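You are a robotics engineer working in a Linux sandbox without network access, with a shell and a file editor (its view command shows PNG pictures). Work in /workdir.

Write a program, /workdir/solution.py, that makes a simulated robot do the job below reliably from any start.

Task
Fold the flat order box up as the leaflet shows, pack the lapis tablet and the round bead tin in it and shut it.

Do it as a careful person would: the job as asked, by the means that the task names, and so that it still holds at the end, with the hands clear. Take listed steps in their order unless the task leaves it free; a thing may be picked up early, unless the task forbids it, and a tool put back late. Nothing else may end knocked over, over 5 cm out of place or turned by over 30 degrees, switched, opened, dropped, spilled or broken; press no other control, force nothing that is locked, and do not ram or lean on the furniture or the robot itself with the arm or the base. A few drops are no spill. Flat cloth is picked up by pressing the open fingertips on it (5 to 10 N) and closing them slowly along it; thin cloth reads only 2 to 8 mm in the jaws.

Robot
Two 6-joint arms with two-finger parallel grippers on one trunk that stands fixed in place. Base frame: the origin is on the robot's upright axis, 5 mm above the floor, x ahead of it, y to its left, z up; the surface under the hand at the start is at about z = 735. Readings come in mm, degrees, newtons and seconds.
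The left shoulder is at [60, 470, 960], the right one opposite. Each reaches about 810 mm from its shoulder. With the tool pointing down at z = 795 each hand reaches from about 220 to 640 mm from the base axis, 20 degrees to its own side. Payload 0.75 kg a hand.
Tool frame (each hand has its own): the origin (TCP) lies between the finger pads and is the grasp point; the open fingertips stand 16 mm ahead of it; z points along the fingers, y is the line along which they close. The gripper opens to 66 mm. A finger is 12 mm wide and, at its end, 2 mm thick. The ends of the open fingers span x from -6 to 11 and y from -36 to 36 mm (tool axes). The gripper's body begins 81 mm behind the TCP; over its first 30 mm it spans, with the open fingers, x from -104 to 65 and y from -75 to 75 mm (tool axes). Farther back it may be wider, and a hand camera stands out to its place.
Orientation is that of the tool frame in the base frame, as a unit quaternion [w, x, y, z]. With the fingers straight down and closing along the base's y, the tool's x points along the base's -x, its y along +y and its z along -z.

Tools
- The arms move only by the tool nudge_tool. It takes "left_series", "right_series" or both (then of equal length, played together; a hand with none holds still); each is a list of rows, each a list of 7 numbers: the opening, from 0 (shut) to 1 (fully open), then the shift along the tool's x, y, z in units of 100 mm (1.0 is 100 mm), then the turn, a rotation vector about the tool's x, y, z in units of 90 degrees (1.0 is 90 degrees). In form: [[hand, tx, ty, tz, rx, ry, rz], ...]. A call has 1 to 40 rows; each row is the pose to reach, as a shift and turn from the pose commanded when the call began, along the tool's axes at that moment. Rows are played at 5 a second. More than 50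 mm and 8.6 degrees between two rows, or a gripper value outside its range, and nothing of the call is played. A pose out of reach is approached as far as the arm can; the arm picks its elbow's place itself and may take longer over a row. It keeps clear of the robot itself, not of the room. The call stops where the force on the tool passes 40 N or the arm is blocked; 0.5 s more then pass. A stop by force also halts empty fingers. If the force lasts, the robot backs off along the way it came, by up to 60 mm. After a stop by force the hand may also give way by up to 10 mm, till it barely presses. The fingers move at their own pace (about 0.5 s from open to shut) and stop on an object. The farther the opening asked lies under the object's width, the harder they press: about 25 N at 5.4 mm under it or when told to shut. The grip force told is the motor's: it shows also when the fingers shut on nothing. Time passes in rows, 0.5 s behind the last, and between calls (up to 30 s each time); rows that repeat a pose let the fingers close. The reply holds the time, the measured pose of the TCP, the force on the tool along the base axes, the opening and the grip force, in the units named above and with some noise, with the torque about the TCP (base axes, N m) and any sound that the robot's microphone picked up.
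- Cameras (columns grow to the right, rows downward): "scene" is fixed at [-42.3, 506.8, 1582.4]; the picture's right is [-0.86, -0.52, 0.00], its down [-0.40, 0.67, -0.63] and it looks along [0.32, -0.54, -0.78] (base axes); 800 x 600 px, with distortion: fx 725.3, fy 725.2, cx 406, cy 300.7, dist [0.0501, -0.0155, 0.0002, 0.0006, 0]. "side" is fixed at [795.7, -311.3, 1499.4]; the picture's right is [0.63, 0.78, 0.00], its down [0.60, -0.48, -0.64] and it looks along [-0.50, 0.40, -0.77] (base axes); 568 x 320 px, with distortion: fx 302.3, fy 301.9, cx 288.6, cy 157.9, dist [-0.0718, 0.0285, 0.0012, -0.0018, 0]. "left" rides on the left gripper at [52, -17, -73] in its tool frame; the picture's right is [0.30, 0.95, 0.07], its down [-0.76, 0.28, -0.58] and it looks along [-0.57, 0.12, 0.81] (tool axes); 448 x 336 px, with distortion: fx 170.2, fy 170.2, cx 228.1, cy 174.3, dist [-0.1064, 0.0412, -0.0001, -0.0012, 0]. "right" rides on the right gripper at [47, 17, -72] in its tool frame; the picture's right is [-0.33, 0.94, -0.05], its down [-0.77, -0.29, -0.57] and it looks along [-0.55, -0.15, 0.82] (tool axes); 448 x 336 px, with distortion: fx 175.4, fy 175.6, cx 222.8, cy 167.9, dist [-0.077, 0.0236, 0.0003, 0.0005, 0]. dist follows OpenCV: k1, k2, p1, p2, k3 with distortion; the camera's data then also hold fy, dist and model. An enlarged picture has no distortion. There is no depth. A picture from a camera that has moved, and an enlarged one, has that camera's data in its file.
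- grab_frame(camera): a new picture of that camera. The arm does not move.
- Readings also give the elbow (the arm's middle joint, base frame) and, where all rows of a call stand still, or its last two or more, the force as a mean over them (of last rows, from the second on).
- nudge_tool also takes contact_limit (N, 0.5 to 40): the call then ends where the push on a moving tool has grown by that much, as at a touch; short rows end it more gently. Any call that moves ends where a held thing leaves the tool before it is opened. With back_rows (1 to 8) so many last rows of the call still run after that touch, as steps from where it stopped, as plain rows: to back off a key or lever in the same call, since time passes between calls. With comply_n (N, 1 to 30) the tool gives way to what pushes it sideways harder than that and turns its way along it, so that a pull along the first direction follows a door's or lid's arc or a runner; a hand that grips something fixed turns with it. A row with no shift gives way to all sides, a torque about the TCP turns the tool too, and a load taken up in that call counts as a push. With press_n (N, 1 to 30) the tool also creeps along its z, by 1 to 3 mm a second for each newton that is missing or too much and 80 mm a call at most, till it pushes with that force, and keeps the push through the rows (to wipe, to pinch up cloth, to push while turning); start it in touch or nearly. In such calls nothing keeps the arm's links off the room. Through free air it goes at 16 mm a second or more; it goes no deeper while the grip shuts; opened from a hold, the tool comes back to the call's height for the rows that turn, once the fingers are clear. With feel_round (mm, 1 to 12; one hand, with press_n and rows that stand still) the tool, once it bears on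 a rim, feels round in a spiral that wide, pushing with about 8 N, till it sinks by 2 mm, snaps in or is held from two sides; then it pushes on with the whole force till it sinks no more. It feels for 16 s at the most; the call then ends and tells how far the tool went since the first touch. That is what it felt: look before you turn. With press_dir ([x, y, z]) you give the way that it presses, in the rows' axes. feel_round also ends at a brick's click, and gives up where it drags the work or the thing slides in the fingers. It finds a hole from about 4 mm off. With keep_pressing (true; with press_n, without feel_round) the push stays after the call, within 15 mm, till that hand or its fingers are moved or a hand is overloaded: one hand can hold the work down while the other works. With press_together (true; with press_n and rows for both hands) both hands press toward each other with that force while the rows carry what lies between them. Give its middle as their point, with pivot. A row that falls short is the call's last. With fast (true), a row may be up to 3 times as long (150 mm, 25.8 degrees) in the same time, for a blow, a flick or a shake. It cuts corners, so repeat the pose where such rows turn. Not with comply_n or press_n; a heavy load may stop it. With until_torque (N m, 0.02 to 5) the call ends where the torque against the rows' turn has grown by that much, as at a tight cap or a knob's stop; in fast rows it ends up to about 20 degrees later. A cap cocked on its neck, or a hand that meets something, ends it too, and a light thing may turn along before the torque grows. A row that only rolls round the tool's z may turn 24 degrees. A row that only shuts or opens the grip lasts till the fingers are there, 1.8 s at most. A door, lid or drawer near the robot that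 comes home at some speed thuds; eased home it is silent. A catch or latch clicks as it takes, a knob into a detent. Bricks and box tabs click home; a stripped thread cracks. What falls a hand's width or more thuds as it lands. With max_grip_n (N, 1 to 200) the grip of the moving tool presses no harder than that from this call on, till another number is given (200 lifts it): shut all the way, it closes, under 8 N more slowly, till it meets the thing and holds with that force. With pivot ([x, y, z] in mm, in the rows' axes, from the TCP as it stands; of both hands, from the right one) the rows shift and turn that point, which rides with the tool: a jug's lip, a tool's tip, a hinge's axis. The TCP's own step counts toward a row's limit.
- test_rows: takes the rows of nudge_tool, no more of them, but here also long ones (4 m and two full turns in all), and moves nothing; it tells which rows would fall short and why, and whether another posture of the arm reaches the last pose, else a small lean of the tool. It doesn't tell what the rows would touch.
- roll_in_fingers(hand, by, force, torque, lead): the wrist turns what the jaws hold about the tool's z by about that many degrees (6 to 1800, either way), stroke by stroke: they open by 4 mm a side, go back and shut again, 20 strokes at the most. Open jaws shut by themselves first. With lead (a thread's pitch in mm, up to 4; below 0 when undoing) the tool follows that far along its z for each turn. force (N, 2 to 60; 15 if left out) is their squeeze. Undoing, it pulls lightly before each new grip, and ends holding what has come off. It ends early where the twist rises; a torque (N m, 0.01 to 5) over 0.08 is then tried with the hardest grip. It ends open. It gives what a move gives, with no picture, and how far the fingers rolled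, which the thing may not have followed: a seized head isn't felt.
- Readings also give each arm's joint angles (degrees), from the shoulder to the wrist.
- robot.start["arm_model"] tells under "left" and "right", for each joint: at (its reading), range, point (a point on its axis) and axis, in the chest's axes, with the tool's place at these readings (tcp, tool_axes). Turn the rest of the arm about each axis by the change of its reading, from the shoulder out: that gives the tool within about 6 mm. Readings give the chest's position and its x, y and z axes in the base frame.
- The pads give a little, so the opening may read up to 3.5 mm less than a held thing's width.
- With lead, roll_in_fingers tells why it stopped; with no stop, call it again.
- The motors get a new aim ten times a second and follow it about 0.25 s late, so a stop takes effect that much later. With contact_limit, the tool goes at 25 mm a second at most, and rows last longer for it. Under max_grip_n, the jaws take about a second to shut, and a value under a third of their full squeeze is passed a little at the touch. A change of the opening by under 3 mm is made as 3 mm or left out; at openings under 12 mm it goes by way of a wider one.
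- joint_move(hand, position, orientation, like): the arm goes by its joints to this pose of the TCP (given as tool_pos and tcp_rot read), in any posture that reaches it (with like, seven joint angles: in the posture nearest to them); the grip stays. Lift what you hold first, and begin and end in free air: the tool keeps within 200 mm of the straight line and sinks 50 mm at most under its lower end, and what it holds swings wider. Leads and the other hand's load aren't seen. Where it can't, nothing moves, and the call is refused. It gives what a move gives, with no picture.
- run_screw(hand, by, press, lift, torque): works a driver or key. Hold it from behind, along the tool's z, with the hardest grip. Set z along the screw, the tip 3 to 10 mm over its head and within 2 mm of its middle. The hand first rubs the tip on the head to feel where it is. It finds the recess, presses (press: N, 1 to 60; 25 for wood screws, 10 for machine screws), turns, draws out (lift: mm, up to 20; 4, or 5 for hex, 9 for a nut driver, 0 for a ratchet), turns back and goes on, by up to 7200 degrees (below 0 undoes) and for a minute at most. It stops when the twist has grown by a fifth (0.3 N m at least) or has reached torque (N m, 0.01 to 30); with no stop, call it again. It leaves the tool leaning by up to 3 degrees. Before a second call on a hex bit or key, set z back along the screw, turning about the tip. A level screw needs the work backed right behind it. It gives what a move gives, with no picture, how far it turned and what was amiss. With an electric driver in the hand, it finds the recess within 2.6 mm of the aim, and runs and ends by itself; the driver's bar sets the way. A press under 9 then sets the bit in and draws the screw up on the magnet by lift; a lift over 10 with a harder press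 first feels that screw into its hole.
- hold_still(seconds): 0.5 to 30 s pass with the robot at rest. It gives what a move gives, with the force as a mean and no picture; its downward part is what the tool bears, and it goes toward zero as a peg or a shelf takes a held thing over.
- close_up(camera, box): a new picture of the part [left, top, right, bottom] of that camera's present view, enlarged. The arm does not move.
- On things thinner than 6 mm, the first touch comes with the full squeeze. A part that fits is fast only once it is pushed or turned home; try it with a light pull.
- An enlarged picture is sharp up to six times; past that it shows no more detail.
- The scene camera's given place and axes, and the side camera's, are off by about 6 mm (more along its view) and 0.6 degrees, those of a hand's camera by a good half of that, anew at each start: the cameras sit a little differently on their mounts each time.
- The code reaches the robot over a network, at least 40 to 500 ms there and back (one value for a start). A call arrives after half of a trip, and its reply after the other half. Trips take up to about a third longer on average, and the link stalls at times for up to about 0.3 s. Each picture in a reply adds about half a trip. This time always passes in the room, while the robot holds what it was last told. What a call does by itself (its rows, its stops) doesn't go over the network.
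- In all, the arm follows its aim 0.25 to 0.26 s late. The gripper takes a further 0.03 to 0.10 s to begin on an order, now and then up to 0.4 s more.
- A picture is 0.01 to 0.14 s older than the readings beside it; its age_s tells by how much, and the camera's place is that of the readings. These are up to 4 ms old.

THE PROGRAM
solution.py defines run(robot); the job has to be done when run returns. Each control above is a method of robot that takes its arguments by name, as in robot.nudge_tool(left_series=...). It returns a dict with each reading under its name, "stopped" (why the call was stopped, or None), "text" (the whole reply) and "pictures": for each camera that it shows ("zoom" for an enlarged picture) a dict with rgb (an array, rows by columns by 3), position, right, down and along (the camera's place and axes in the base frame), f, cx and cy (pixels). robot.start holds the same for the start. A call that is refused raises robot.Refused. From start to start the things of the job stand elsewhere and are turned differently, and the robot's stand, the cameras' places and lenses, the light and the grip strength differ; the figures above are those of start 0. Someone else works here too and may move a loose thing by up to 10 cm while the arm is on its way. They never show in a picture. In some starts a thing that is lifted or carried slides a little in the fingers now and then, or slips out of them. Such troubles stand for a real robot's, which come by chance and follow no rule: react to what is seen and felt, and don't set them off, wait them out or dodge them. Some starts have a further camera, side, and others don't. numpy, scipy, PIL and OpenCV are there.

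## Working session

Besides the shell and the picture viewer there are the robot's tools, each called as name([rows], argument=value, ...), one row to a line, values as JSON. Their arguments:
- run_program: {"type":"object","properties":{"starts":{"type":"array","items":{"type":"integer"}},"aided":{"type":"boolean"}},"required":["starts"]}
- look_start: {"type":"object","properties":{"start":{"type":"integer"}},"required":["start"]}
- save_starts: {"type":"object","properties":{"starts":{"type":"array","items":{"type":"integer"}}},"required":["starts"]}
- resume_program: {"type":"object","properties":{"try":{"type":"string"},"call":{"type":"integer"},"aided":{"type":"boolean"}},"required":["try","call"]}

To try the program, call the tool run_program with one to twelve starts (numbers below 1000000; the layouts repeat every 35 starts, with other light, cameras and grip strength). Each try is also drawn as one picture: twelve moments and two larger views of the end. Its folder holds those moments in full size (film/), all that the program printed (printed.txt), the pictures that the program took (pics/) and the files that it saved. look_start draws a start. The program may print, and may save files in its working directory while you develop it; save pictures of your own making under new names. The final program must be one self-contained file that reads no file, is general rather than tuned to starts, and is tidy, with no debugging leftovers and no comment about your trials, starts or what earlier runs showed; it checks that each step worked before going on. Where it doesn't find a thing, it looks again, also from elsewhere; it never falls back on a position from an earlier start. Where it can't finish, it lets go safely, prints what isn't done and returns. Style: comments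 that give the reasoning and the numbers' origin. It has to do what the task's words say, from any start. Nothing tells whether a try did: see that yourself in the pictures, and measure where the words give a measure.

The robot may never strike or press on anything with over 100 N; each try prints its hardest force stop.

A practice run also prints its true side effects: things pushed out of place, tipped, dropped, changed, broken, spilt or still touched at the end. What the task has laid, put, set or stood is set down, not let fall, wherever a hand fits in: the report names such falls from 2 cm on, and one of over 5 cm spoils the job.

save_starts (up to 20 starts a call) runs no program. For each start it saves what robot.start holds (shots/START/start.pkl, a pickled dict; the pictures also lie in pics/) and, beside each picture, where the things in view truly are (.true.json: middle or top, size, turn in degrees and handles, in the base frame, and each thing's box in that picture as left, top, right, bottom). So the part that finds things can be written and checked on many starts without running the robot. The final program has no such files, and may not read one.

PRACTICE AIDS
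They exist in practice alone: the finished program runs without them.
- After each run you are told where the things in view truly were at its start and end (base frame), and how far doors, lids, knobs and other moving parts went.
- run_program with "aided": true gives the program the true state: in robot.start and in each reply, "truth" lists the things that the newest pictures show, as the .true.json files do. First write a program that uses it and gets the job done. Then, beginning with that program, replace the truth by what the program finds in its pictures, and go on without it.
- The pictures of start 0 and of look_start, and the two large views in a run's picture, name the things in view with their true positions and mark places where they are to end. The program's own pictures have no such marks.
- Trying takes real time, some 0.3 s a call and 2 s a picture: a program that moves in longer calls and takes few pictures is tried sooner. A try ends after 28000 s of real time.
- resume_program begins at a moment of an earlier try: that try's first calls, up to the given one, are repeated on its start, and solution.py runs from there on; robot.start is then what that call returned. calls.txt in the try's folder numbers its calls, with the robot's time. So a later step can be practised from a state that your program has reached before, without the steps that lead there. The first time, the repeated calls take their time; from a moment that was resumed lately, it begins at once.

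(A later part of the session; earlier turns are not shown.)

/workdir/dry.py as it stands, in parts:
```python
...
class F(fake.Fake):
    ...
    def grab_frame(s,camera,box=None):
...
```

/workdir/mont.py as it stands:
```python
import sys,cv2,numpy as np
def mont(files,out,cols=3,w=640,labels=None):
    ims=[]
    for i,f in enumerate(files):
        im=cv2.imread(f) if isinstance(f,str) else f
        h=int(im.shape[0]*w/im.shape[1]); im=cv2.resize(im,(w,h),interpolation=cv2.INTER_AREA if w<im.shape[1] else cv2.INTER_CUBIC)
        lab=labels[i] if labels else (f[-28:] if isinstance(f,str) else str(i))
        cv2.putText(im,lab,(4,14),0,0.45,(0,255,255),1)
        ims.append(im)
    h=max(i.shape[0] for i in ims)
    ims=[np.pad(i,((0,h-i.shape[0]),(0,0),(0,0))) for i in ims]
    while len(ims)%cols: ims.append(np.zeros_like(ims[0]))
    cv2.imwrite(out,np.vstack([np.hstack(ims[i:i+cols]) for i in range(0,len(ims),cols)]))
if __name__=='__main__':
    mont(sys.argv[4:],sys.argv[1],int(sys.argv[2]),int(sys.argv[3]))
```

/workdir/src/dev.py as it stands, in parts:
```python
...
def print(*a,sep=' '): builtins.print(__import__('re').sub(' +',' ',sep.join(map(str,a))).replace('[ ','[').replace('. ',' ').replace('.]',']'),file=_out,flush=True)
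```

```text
truly, parts that move: flat order box right back ear turns from 90 (shut) to 0 (open) degrees: 0 at the start, -10 to 172 on the way, 94.7 at the end; flat order box right side turns from 90 (shut) to 0 (open) degrees: 0 at the start, 0 to 139.3 on the way, 89.7 at the end; flat order box back wall turns from 90 (shut) to 0 (open) degrees: -0 at the start, -1.1 to 90.7 on the way, 90.5 at the end; flat order box inner wall turns from 90 (shut) to 0 (open) degrees: 0 at the start, 0 to 124.5 on the way, 87 at the end; flat order box wall top turns from 90 (shut) to 0 (open) degrees: -0 at the start, -0 to 97.6 on the way, 92.2 at the end; flat order box right lid wing turns from 90 (shut) to 0 (open) degrees: 0 at the start, 0 to 100.2 on the way, 87.8 at the end; flat order box front wall turns from 90 (shut) to 0 (open) degrees: -0 at the start, -0 to 90.6 on the way, 89.4 at the end; flat order box right front ear turns from 90 (shut) to 0 (open) degrees: -0 at the start, -10 to 166.9 on the way, 89.6 at the end
far side: not in place yet
near wing: not in place yet
The box is folded, packed and shut.

start 28: the program ran to its end; ended at 712 s after 421 calls; force stops 1, the hardest at 50 N; side effects: none; picture: runs/078_start28/film.png
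truly, at the start (base frame, mm): flat order box middle [284.0, -236.0, 748.0], turned 140.0 degrees; lapis tablet middle [467.0, -78.0, 755.0], turned -8.0 degrees; flat order box inside top [283.0, -238.0, 749.0], turned 140.0 degrees; round bead tin middle [394.0, 7.0, 755.0], turned 79.0 degrees; order box leaflet middle [462.0, -532.0, 879.0], turned -130.0 degrees; flat order box left side middle [366.0, -303.0, 748.0], turned to -0.0 degrees (shut 90.0, open 0.0); flat order box left back ear middle [302.0, -381.0, 748.0], turned to 0.0 degrees (shut 90.0, open 0.0); flat order box left front ear middle [431.0, -224.0, 748.0], turned to -0.0 degrees (shut 90.0, open 0.0); flat order box back wall middle [220.0, -314.0, 748.0], turned to -0.0 degrees (shut 90.0, open 0.0); flat order box left lid wing middle [231.0, -451.0, 748.0], turned to 0.0 degrees (shut 90.0, open 0.0); flat order box front wall middle [348.0, -158.0, 748.0], turned to -0.0 degrees (shut 90.0, open 0.0); flat order box wall top middle [366.0, -137.0, 748.0], turned to -0.0 degrees (shut 90.0, open 0.0); flat order box lid middle [159.0, -388.0, 748.0], turned to 0.0 degrees (shut 90.0, open 0.0); flat order box inner wall middle [383.0, -117.0, 748.0], turned to 0.0 degrees (shut 90.0, open 0.0); flat order box right side middle [203.0, -169.0, 748.0], turned to -0.0 degrees (shut 90.0, open 0.0); flat order box right front ear middle [268.0, -90.0, 748.0], turned to -0.0 degrees (shut 90.0, open 0.0)
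truly, at the end (base frame, mm): flat order box middle [404.0, 19.0, 748.0], turned -179.0 degrees; lapis tablet middle [570.0, 188.0, 755.0], turned -91.0 degrees; flat order box inside top [404.0, 17.0, 750.0], turned -179.0 degrees; round bead tin middle [510.0, 219.0, 755.0], turned 18.0 degrees; flat order box lid flap middle [408.0, -268.0, 748.0], turned to 0.0 degrees (shut 90.0, open 0.0); flat order box right lid wing middle [312.0, -182.0, 748.0], turned to 0.1 degrees (shut 90.0, open 0.0); flat order box lid middle [407.0, -177.0, 748.0], turned to 0.0 degrees (shut 90.0, open 0.0); order box leaflet middle [462.0, -532.0, 879.0], turned -130.0 degrees; flat order box inner wall middle [402.0, 121.0, 815.0], turned to 15.2 degrees (shut 90.0, open 0.0); flat order box wall top middle [402.0, 126.0, 789.0], turned to 36.1 degrees (shut 90.0, open 0.0); flat order box right front ear middle [347.0, 93.0, 776.0], turned to 86.6 degrees (shut 90.0, open 0.0); flat order box front wall middle [402.0, 111.0, 767.0], turned to 51.2 degrees (shut 90.0, open 0.0); flat order box left lid wing middle [502.0, -179.0, 748.0], turned to 0.0 degrees (shut 90.0, open 0.0); flat order box right back ear middle [347.0, -53.0, 775.0], turned to 94.5 degrees (shut 90.0, open 0.0); flat order box back wall middle [405.0, -82.0, 748.0], turned to -0.0 degrees (shut 90.0, open 0.0); flat order box left front ear middle [458.0, 94.0, 775.0], turned to 87.3 degrees (shut 90.0, open 0.0)
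truly, parts that move: flat order box left side turns from 90 (shut) to 0 (open) degrees: -0 at the start, -0 to 139.7 on the way, 82.9 at the end; flat order box left back ear turns from 90 (shut) to 0 (open) degrees: 0 at the start, -10.8 to 172 on the way, 93.4 at the end; flat order box left front ear turns from 90 (shut) to 0 (open) degrees: -0 at the start, -10.8 to 165.8 on the way, 87.3 at the end; flat order box back wall turns from 90 (shut) to 0 (open) degrees: -0 at the start, -0.5 to 0.2 on the way, -0 at the end; flat order box left lid wing turns from 90 (shut) to 0 (open) degrees: 0 at the start, 0 to 0 on the way, 0 at the end; flat order box front wall turns from 90 (shut) to 0 (open) degrees: -0 at the start, -0.1 to 91.4 on the way, 51.2 at the end; flat order box wall top turns from 90 (shut) to 0 (open) degrees: -0 at the start, -0 to 63 on the way, 36.1 at the end; flat order box lid turns from 90 (shut) to 0 (open) degrees: 0 at the start, -0.2 to 0.2 on the way, 0 at the end
front wall: a hand was stopped
front wall: the hands have no room
front wall: the hands have no room
front wall: the hands have no room
front wall: the hands have no room
Stopped: the front wall does not come right. Not done: front wall, back wall, far wing, near wing, flap, packing, lid.

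start 29: the program ran to its end; ended at 920 s after 692 calls; force stops 0; side effects: none; picture: runs/078_start29/film.png
truly, at the start (base frame, mm): flat order box middle [406.0, -220.0, 748.0], turned 168.0 degrees; lapis tablet middle [300.0, 98.0, 755.0], turned -84.0 degrees; flat order box inside top [405.0, -221.0, 750.0], turned 168.0 degrees; round bead tin middle [361.0, 42.0, 756.0], turned -93.0 degrees; flat order box left back ear middle [488.0, -339.0, 748.0], turned to 0.0 degrees (shut 90.0, open 0.0); flat order box left lid wing middle [458.0, -434.0, 748.0], turned to 0.0 degrees (shut 90.0, open 0.0); flat order box back wall middle [385.0, -318.0, 748.0], turned to -0.0 degrees (shut 90.0, open 0.0); flat order box lid middle [365.0, -412.0, 748.0], turned to 0.0 degrees (shut 90.0, open 0.0); flat order box left side middle [509.0, -241.0, 748.0], turned to -0.0 degrees (shut 90.0, open 0.0); flat order box lid flap middle [347.0, -501.0, 748.0], turned to 0.0 degrees (shut 90.0, open 0.0); order box leaflet middle [700.0, -337.0, 879.0], turned -105.0 degrees; flat order box right lid wing middle [271.0, -395.0, 748.0], turned to 0.0 degrees (shut 90.0, open 0.0); flat order box right back ear middle [282.0, -296.0, 748.0], turned to 0.0 degrees (shut 90.0, open 0.0); flat order box inner wall middle [437.0, -68.0, 748.0], turned to 0.0 degrees (shut 90.0, open 0.0); flat order box right front ear middle [323.0, -98.0, 748.0], turned to -0.0 degrees (shut 90.0, open 0.0); flat order box wall top middle [432.0, -94.0, 748.0], turned to -0.0 degrees (shut 90.0, open 0.0)
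truly, at the end (base frame, mm): flat order box middle [372.0, 103.0, 748.0], turned -172.0 degrees; lapis tablet middle [341.0, 97.0, 758.0], turned -81.0 degrees; flat order box inside top [372.0, 101.0, 750.0], turned -172.0 degrees; round bead tin middle [406.0, 101.0, 759.0], turned -83.0 degrees; flat order box wall top middle [361.0, 175.0, 796.0], turned to 92.3 degrees (shut 90.0, open 0.0); flat order box front wall middle [361.0, 179.0, 772.0], turned to 89.4 degrees (shut 90.0, open 0.0); flat order box right front ear middle [309.0, 168.0, 773.0], turned to 89.6 degrees (shut 90.0, open 0.0); flat order box inner wall middle [362.0, 172.0, 772.0], turned to 86.8 degrees (shut 90.0, open 0.0); flat order box lid flap middle [362.0, 168.0, 773.0], turned to 89.4 degrees (shut 90.0, open 0.0); flat order box left front ear middle [413.0, 183.0, 773.0], turned to 89.6 degrees (shut 90.0, open 0.0); flat order box lid middle [372.0, 98.0, 794.0], turned to 90.9 degrees (shut 90.0, open 0.0); flat order box right lid wing middle [295.0, 90.0, 776.0], turned to 87.7 degrees (shut 90.0, open 0.0); flat order box right side middle [291.0, 91.0, 772.0], turned to 89.5 degrees (shut 90.0, open 0.0); flat order box left lid wing middle [449.0, 112.0, 776.0], turned to 87.7 degrees (shut 90.0, open 0.0); flat order box left side middle [452.0, 114.0, 772.0], turned to 89.4 degrees (shut 90.0, open 0.0); flat order box right back ear middle [328.0, 23.0, 772.0], turned to 92.6 degrees (shut 90.0, open 0.0)
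truly, parts that move: flat order box left back ear turns from 90 (shut) to 0 (open) degrees: 0 at the start, -14.8 to 172 on the way, 93.2 at the end; flat order box left lid wing turns from 90 (shut) to 0 (open) degrees: 0 at the start, 0 to 104.7 on the way, 87.7 at the end; flat order box back wall turns from 90 (shut) to 0 (open) degrees: -0 at the start, -1.3 to 90.6 on the way, 90.6 at the end; flat order box lid turns from 90 (shut) to 0 (open) degrees: 0 at the start, -3.2 to 90.9 on the way, 90.9 at the end; flat order box left side turns from 90 (shut) to 0 (open) degrees: -0 at the start, -0 to 141.6 on the way, 89.4 at the end; flat order box lid flap turns from 90 (shut) to 0 (open) degrees: 0 at the start, 0 to 153.1 on the way, 89.4 at the end; flat order box right lid wing turns from 90 (shut) to 0 (open) degrees: 0 at the start, 0 to 97.7 on the way, 87.7 at the end; flat order box right back ear turns from 90 (shut) to 0 (open) degrees: 0 at the start, -14.3 to 172 on the way, 92.6 at the end
near wing: not in place yet
The box is folded, packed and shut.
```

```bash
cd /workdir; ls runs/078_start22; tail -62 runs/078_start22/calls.txt | cut -c1-230 | head -40
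```

```text
calls.txt
film
film.png
pics
printed.txt
solution.py
155 223.7 s close_up
156 223.9 s close_up
157 224.1 s close_up
158 224.2 s close_up
159 231.0 s nudge_tool
160 231.2 s grab_frame
161 231.3 s close_up
162 231.5 s close_up
163 232.7 s nudge_tool
164 233.5 s nudge_tool
165 234.5 s nudge_tool
166 235.3 s nudge_tool
167 236.2 s nudge_tool
168 238.2 s nudge_tool
169 239.0 s nudge_tool
170 239.9 s joint_move
171 241.1 s nudge_tool
172 247.3 s nudge_tool
173 248.2 s joint_move
174 248.3 s close_up
175 248.5 s close_up
176 248.7 s close_up
177 248.8 s close_up
178 250.0 s close_up
179 250.2 s close_up
180 250.4 s close_up
181 250.5 s close_up
182 257.3 s nudge_tool
183 257.4 s grab_frame
184 257.6 s close_up
185 257.7 s close_up
186 258.9 s nudge_tool
187 259.7 s nudge_tool
188 260.5 s nudge_tool
189 261.3 s nudge_tool
190 262.1 s nudge_tool
191 264.2 s nudge_tool
192 265.0 s nudge_tool
193 265.9 s joint_move
194 267.1 s nudge_tool
```

```bash
cd /workdir && ls runs/078_start22/pics | grep png | tail -14 | tr '\n' ' '; echo; ls runs/078_start28/pics | grep png | tail -42 | tr '\n' ' '; echo; ls runs/078_start21/pics | grep png | tail -12 | tr '\n' ' '; ls runs/078_start22/film; sed -n 345,385p runs/078_start28/calls.txt | awk '{printf "%s %s %s; ",$1,$2,substr($4,1,5)}'
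```

```text
211_left.png 212_zoom.png 213_zoom.png 227_zoom.png 228_zoom.png 229_zoom.png 230_zoom.png 231_zoom.png 232_zoom.png 233_zoom.png 234_zoom.png 236_left.png 237_zoom.png 238_zoom.png 
354_zoom.png 355_zoom.png 366_left.png 367_zoom.png 368_zoom.png 369_left.png 370_zoom.png 371_zoom.png 377_right.png 378_zoom.png 380_zoom.png 388_left.png 389_zoom.png 390_zoom.png 410_zoom.png 411_zoom.png 412_zoom.png 413_zoom.png 415_zoom.png 416_zoom.png 417_zoom.png 429_zoom.png 430_zoom.png 431_zoom.png 433_zoom.png 434_zoom.png 435_zoom.png 446_zoom.png 447_zoom.png 448_zoom.png 451_zoom.png 452_zoom.png 453_zoom.png 454_zoom.png 457_zoom.png 458_zoom.png 459_zoom.png 460_zoom.png 463_zoom.png 464_zoom.png 465_zoom.png 466_zoom.png 
830_zoom.png 831_zoom.png 833_right.png 834_zoom.png 835_zoom.png 841_zoom.png 842_zoom.png 843_zoom.png 865_zoom.png 866_zoom.png 867_zoom.png 868_zoom.png 00_0s.png
01_20s.png
02_36s.png
03_59s.png
04_83s.png
05_102s.png
06_120s.png
07_150s.png
08_180s.png
09_221s.png
10_260s.png
11_298s.png
345 603.0 close; 346 603.5 close; 347 605.4 nudge; 348 606.5 nudge; 349 607.8 nudge; 350 609.4 nudge; 351 611.3 nudge; 352 614.0 nudge; 353 616.7 nudge; 354 620.1 nudge; 355 622.8 nudge; 356 625.7 nudge; 357 626.8 nudge; 358 628.7 nudge; 359 630.4 nudge; 360 633.5 nudge; 361 634.6 joint; 362 636.1 nudge; 363 640.8 nudge; 364 641.9 joint; 365 642.4 close; 366 642.9 close; 367 643.5 close; 368 644.1 close; 369 649.4 nudge; 370 649.7 close; 371 650.3 close; 372 650.9 close; 373 653.0 nudge; 374 654.1 nudge; 375 655.1 nudge; 376 656.3 nudge; 377 657.4 nudge; 378 659.0 nudge; 379 660.3 nudge; 380 662.2 nudge; 381 664.3 nudge; 382 667.6 nudge; 383 668.0 close; 384 668.6 close; 385 669.1 close; 
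```

View /workdir/runs/078_start22/film.png

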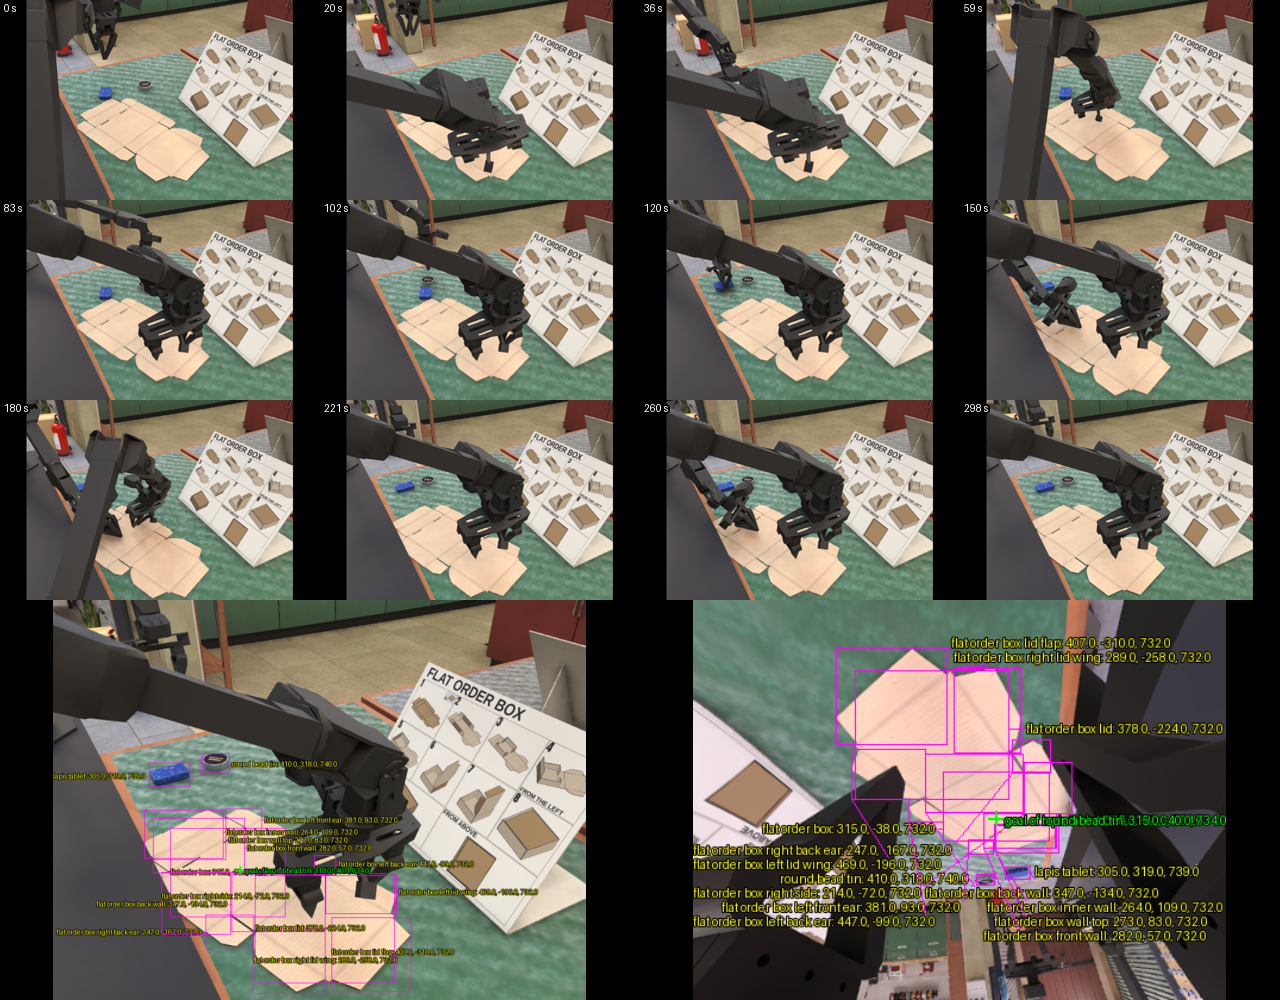

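```bash
cd /workdir && P=runs/078_start28/pics; Q=runs/078_start21/pics; ls $Q | grep png | tail -95 | sed 's/.png//;s/_zoom/z/;s/_left/l/;s/_right/r/' | tr '\n' ' '; python3 mont.py tmp/m.jpg 4 300 $P/367_zoom.png $P/389_zoom.png $P/390_zoom.png $P/410_zoom.png $P/411_zoom.png $P/412_zoom.png $P/416_zoom.png $P/429_zoom.png $P/430_zoom.png $P/434_zoom.png $P/447_zoom.png $P/465_zoom.png
```

```text
612z 613z 614z 616z 617z 618z 621z 622z 623z 629z 630z 631z 634z 635z 636z 652z 653z 654z 655z 656z 657z 658z 659z 660z 665l 666z 667z 671z 672z 673z 674z 676l 677z 678z 683r 684z 685z 700l 701r 702z 703z 704z 705r 706z 707z 711l 712r 713z 714z 733z 734z 735z 736z 740z 741z 742z 743z 745r 746z 747z 754z 755z 756z 776z 777z 778z 779z 783z 784z 785z 786z 788r 789z 790z 797z 798z 799z 821z 822z 823z 824z 828z 829z 830z 831z 833r 834z 835z 841z 842z 843z 865z 866z 867z 868z 
```

View /workdir/tmp/m.jpg

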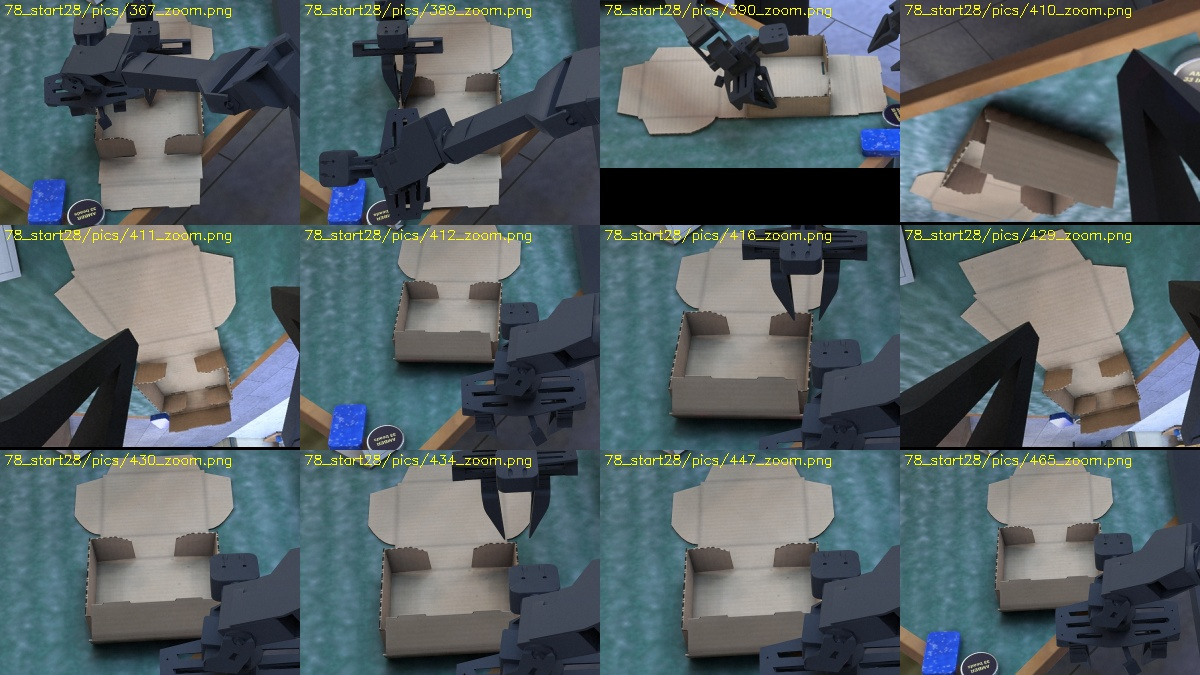

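```bash
cd /workdir && cat > probe.py <<'E'
def run(robot):
    s=robot.start
    print([l for l in s['text'].split('\n') if not l.startswith(('chest','left_mom','right_mom','left_elb','right_elb','left_gripper','right_gripper'))])
    for c in ('scene','side','left','right'): robot.grab_frame(camera=c)
E
cp probe.py solution.py; Q=runs/078_start21/pics; python3 mont.py tmp/m.jpg 4 300 $Q/629_zoom.png $Q/634_zoom.png $Q/652_zoom.png $Q/658_zoom.png $Q/659_zoom.png $Q/666_zoom.png $Q/677_zoom.png $Q/702_zoom.png $Q/713_zoom.png $Q/733_zoom.png $Q/735_zoom.png $Q/736_zoom.png
```

```text
(no output)
```

View /workdir/tmp/m.jpg

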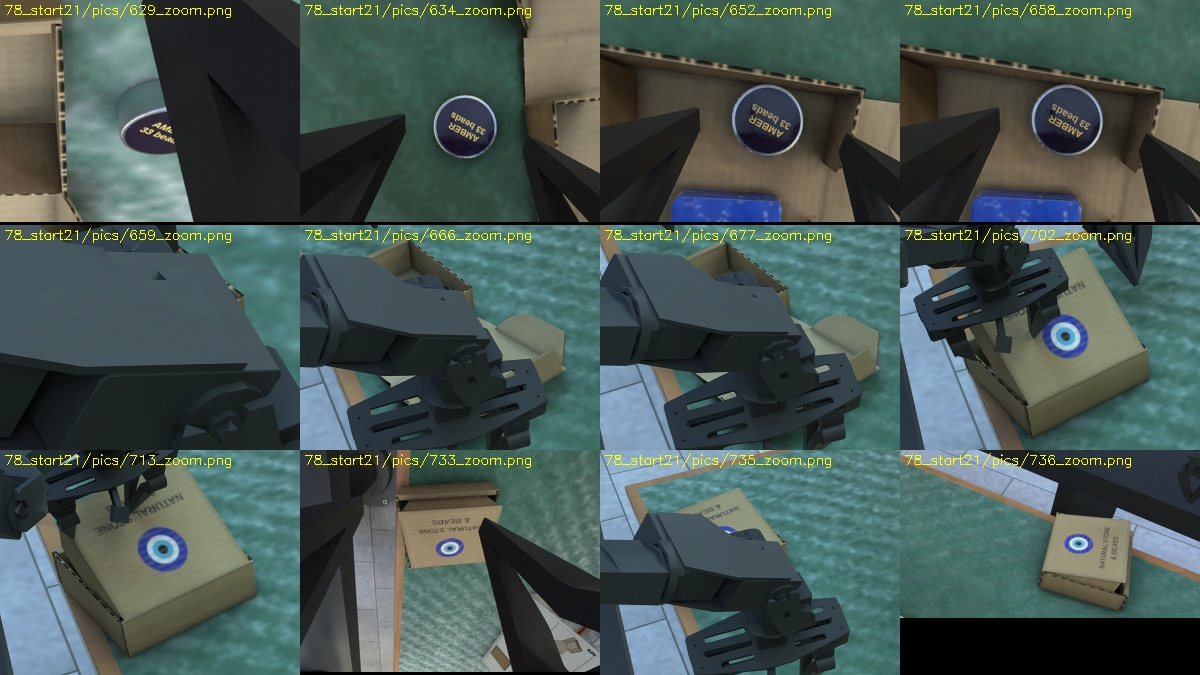

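resume_program(try="078_start22", call=168)

```text
start 22: the program ran to its end; ended at 239 s after 4 calls; force stops 0; side effects: order box is still touched; picture: runs/079_start22/film.png
truly, at the start (base frame, mm): flat order box middle [358.0, -9.0, 732.0], turned -162.0 degrees; lapis tablet middle [365.0, 224.0, 739.0], turned 65.0 degrees; flat order box inside top [358.0, -11.0, 733.0], turned -162.0 degrees; round bead tin middle [536.0, 193.0, 740.0], turned 164.0 degrees; flat order box right side middle [257.0, -42.0, 732.0], turned to -0.0 degrees (shut 90.0, open 0.0); flat order box right back ear middle [289.0, -137.0, 732.0], turned to 0.0 degrees (shut 90.0, open 0.0); flat order box back wall middle [389.0, -105.0, 732.0], turned to -0.0 degrees (shut 90.0, open 0.0); flat order box right front ear middle [225.0, 55.0, 732.0], turned to -0.0 degrees (shut 90.0, open 0.0); flat order box front wall middle [326.0, 86.0, 732.0], turned to -0.0 degrees (shut 90.0, open 0.0); flat order box left front ear middle [426.0, 121.0, 732.0], turned to -0.0 degrees (shut 90.0, open 0.0); flat order box right lid wing middle [329.0, -228.0, 732.0], turned to 0.0 degrees (shut 90.0, open 0.0); flat order box wall top middle [318.0, 112.0, 732.0], turned to -0.0 degrees (shut 90.0, open 0.0); flat order box lid middle [419.0, -196.0, 732.0], turned to 0.0 degrees (shut 90.0, open 0.0); flat order box left side middle [458.0, 24.0, 732.0], turned to -0.0 degrees (shut 90.0, open 0.0); flat order box inner wall middle [309.0, 138.0, 732.0], turned to 0.0 degrees (shut 90.0, open 0.0); flat order box left back ear middle [489.0, -72.0, 732.0], turned to 0.0 degrees (shut 90.0, open 0.0)
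truly, at the end (base frame, mm): flat order box middle [318.0, -45.0, 732.0], turned -161.0 degrees; lapis tablet middle [305.0, 319.0, 739.0], turned 1.0 degrees; flat order box inside top [318.0, -47.0, 733.0], turned -161.0 degrees; round bead tin middle [410.0, 318.0, 740.0], turned 134.0 degrees; flat order box right side middle [218.0, -80.0, 732.0], turned to 0.0 degrees (shut 90.0, open 0.0); flat order box back wall middle [350.0, -141.0, 732.0], turned to 0.0 degrees (shut 90.0, open 0.0); flat order box front wall middle [285.0, 50.0, 732.0], turned to 0.1 degrees (shut 90.0, open 0.0); flat order box left side middle [417.0, -11.0, 732.0], turned to 0.5 degrees (shut 90.0, open 0.0); flat order box right back ear middle [251.0, -174.0, 732.0], turned to 0.0 degrees (shut 90.0, open 0.0); flat order box wall top middle [276.0, 76.0, 732.0], turned to -0.0 degrees (shut 90.0, open 0.0); flat order box right front ear middle [184.0, 17.0, 732.0], turned to 0.1 degrees (shut 90.0, open 0.0); flat order box left back ear middle [450.0, -106.0, 732.0], turned to 0.0 degrees (shut 90.0, open 0.0); flat order box inner wall middle [267.0, 101.0, 732.0], turned to -0.0 degrees (shut 90.0, open 0.0); flat order box left front ear middle [384.0, 86.0, 732.0], turned to 0.0 degrees (shut 90.0, open 0.0); flat order box lid middle [382.0, -231.0, 732.0], turned to -0.0 degrees (shut 90.0, open 0.0); flat order box right lid wing middle [292.0, -265.0, 732.0], turned to 0.0 degrees (shut 90.0, open 0.0)
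truly, parts that move: flat order box right side turns from 90 (shut) to 0 (open) degrees: -0 at the start, -0 to -0 on the way, 0 at the end; flat order box right back ear turns from 90 (shut) to 0 (open) degrees: 0 at the start, 0 to 0 on the way, 0 at the end; flat order box back wall turns from 90 (shut) to 0 (open) degrees: -0 at the start, -0 to -0 on the way, 0 at the end; flat order box right front ear turns from 90 (shut) to 0 (open) degrees: -0 at the start, -0 to 0.1 on the way, 0.1 at the end; flat order box front wall turns from 90 (shut) to 0 (open) degrees: -0 at the start, -0 to 0.1 on the way, 0.1 at the end; flat order box left front ear turns from 90 (shut) to 0 (open) degrees: -0 at the start, -0 to -0 on the way, 0 at the end; flat order box right lid wing turns from 90 (shut) to 0 (open) degrees: 0 at the start, 0 to 0 on the way, 0 at the end; flat order box wall top turns from 90 (shut) to 0 (open) degrees: -0 at the start, -0 to -0 on the way, -0 at the end
['time_s: 238.2', 'left_tool_pos: [288.8, -57.9, 751.4]', 'left_tcp_rot: [0.347, 0.313, 0.87, -0.156]', 'left_wrist_force: [-2.1, 5.2, 11.2]', 'left_grip_width: 0.0', 'left_joint angles: [73.5, 46.2, 0.0, 94.3, -93.5, 20.3, 119.9]', "left hand out of reach, approached as far as the arm can: row 7 (row 7: the arm would meet the robot's body; short by 11.0 mm and 1.0 degrees)", 'right_tool_pos: [319.3, -343.7, 916.6]', 'right_tcp_rot: [-0.087, 0.718, -0.685, -0.083]', 'right_wrist_force: [0.2, 0.8, -3.2]', 'right_grip_width: 66.0', 'right_joint angles: [16.8, -8.6, 0.0, 129.7, 16.0, 55.9, -84.6]', "left joints allow a turn about the tool's z of: [0.0, -50.0]"]
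```

resume_program(try="078_start28", call=356)

```text
start 28: the program ran to its end; ended at 628 s after 4 calls; force stops 0; side effects: order box front is still touched; order box inner is still touched; order box left side is still touched; picture: runs/080_start28/film.png
truly, at the start (base frame, mm): flat order box middle [284.0, -236.0, 748.0], turned 140.0 degrees; lapis tablet middle [467.0, -78.0, 755.0], turned -8.0 degrees; flat order box inside top [283.0, -238.0, 749.0], turned 140.0 degrees; round bead tin middle [394.0, 7.0, 755.0], turned 79.0 degrees; order box leaflet middle [462.0, -532.0, 879.0], turned -130.0 degrees; flat order box left side middle [366.0, -303.0, 748.0], turned to -0.0 degrees (shut 90.0, open 0.0); flat order box left back ear middle [302.0, -381.0, 748.0], turned to 0.0 degrees (shut 90.0, open 0.0); flat order box left front ear middle [431.0, -224.0, 748.0], turned to -0.0 degrees (shut 90.0, open 0.0); flat order box back wall middle [220.0, -314.0, 748.0], turned to -0.0 degrees (shut 90.0, open 0.0); flat order box left lid wing middle [231.0, -451.0, 748.0], turned to 0.0 degrees (shut 90.0, open 0.0); flat order box front wall middle [348.0, -158.0, 748.0], turned to -0.0 degrees (shut 90.0, open 0.0); flat order box wall top middle [366.0, -137.0, 748.0], turned to -0.0 degrees (shut 90.0, open 0.0); flat order box lid middle [159.0, -388.0, 748.0], turned to 0.0 degrees (shut 90.0, open 0.0); flat order box inner wall middle [383.0, -117.0, 748.0], turned to 0.0 degrees (shut 90.0, open 0.0); flat order box right side middle [203.0, -169.0, 748.0], turned to -0.0 degrees (shut 90.0, open 0.0); flat order box right front ear middle [268.0, -90.0, 748.0], turned to -0.0 degrees (shut 90.0, open 0.0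)
truly, at the end (base frame, mm): flat order box middle [417.0, 18.0, 748.0], turned 179.0 degrees; lapis tablet middle [570.0, 188.0, 755.0], turned -91.0 degrees; flat order box inside top [417.0, 16.0, 749.0], turned 179.0 degrees; round bead tin middle [510.0, 219.0, 755.0], turned 18.0 degrees; flat order box left side middle [499.0, 17.0, 772.0], turned to 89.6 degrees (shut 90.0, open 0.0); flat order box left back ear middle [471.0, -54.0, 772.0], turned to 93.7 degrees (shut 90.0, open 0.0); flat order box inner wall middle [417.0, 64.0, 797.0], turned to 32.0 degrees (shut 90.0, open 0.0); flat order box wall top middle [418.0, 91.0, 798.0], turned to 61.7 degrees (shut 90.0, open 0.0); flat order box front wall middle [418.0, 94.0, 772.0], turned to 91.0 degrees (shut 90.0, open 0.0); flat order box back wall middle [416.0, -83.0, 748.0], turned to 0.1 degrees (shut 90.0, open 0.0); flat order box right front ear middle [363.0, 88.0, 775.0], turned to 98.1 degrees (shut 90.0, open 0.0); flat order box right back ear middle [359.0, -52.0, 774.0], turned to 94.8 degrees (shut 90.0, open 0.0); flat order box right side middle [333.0, 19.0, 772.0], turned to 84.9 degrees (shut 90.0, open 0.0); flat order box left lid wing middle [510.0, -183.0, 748.0], turned to 0.0 degrees (shut 90.0, open 0.0); flat order box lid middle [414.0, -178.0, 748.0], turned to -0.1 degrees (shut 90.0, open 0.0); flat order box right lid wing middle [319.0, -180.0, 748.0], turned to 0.1 degrees (shut 90.0, open 0.0)
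truly, parts that move: flat order box left side turns from 90 (shut) to 0 (open) degrees: -0 at the start, -0 to 139.7 on the way, 89.6 at the end; flat order box left back ear turns from 90 (shut) to 0 (open) degrees: 0 at the start, -10.8 to 172 on the way, 93.7 at the end; flat order box left front ear turns from 90 (shut) to 0 (open) degrees: -0 at the start, -10.8 to 165.8 on the way, 103.1 at the end; flat order box back wall turns from 90 (shut) to 0 (open) degrees: -0 at the start, -0.5 to 0.2 on the way, 0.1 at the end; flat order box left lid wing turns from 90 (shut) to 0 (open) degrees: 0 at the start, 0 to 0 on the way, 0 at the end; flat order box front wall turns from 90 (shut) to 0 (open) degrees: -0 at the start, -0.1 to 91.4 on the way, 91 at the end; flat order box wall top turns from 90 (shut) to 0 (open) degrees: -0 at the start, -0 to 61.7 on the way, 61.7 at the end; flat order box lid turns from 90 (shut) to 0 (open) degrees: 0 at the start, -0.2 to 0.2 on the way, -0.1 at the end
['time_s: 625.7', 'left_tool_pos: [473.5, 76.9, 812.8]', 'left_tcp_rot: [0.01, -0.002, 1.0, 0.012]', 'left_wrist_force: [-10.9, 12.2, 35.2]', 'left_grip_width: 45.1', 'left_joint angles: [44.2, 54.9, 0.0, 48.8, -1.9, 76.5, 44.9]', 'right_tool_pos: [505.4, -17.2, 794.5]', 'right_tcp_rot: [0.224, -0.66, 0.679, 0.231]', 'right_wrist_force: [0.8, -0.1, 15.0]', 'right_grip_width: 1.9', 'right_joint angles: [36.7, 56.2, 0.0, 58.3, 40.5, 48.8, -74.6]', "left joints allow a turn about the tool's z of: [220.0, -130.0]"]
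```

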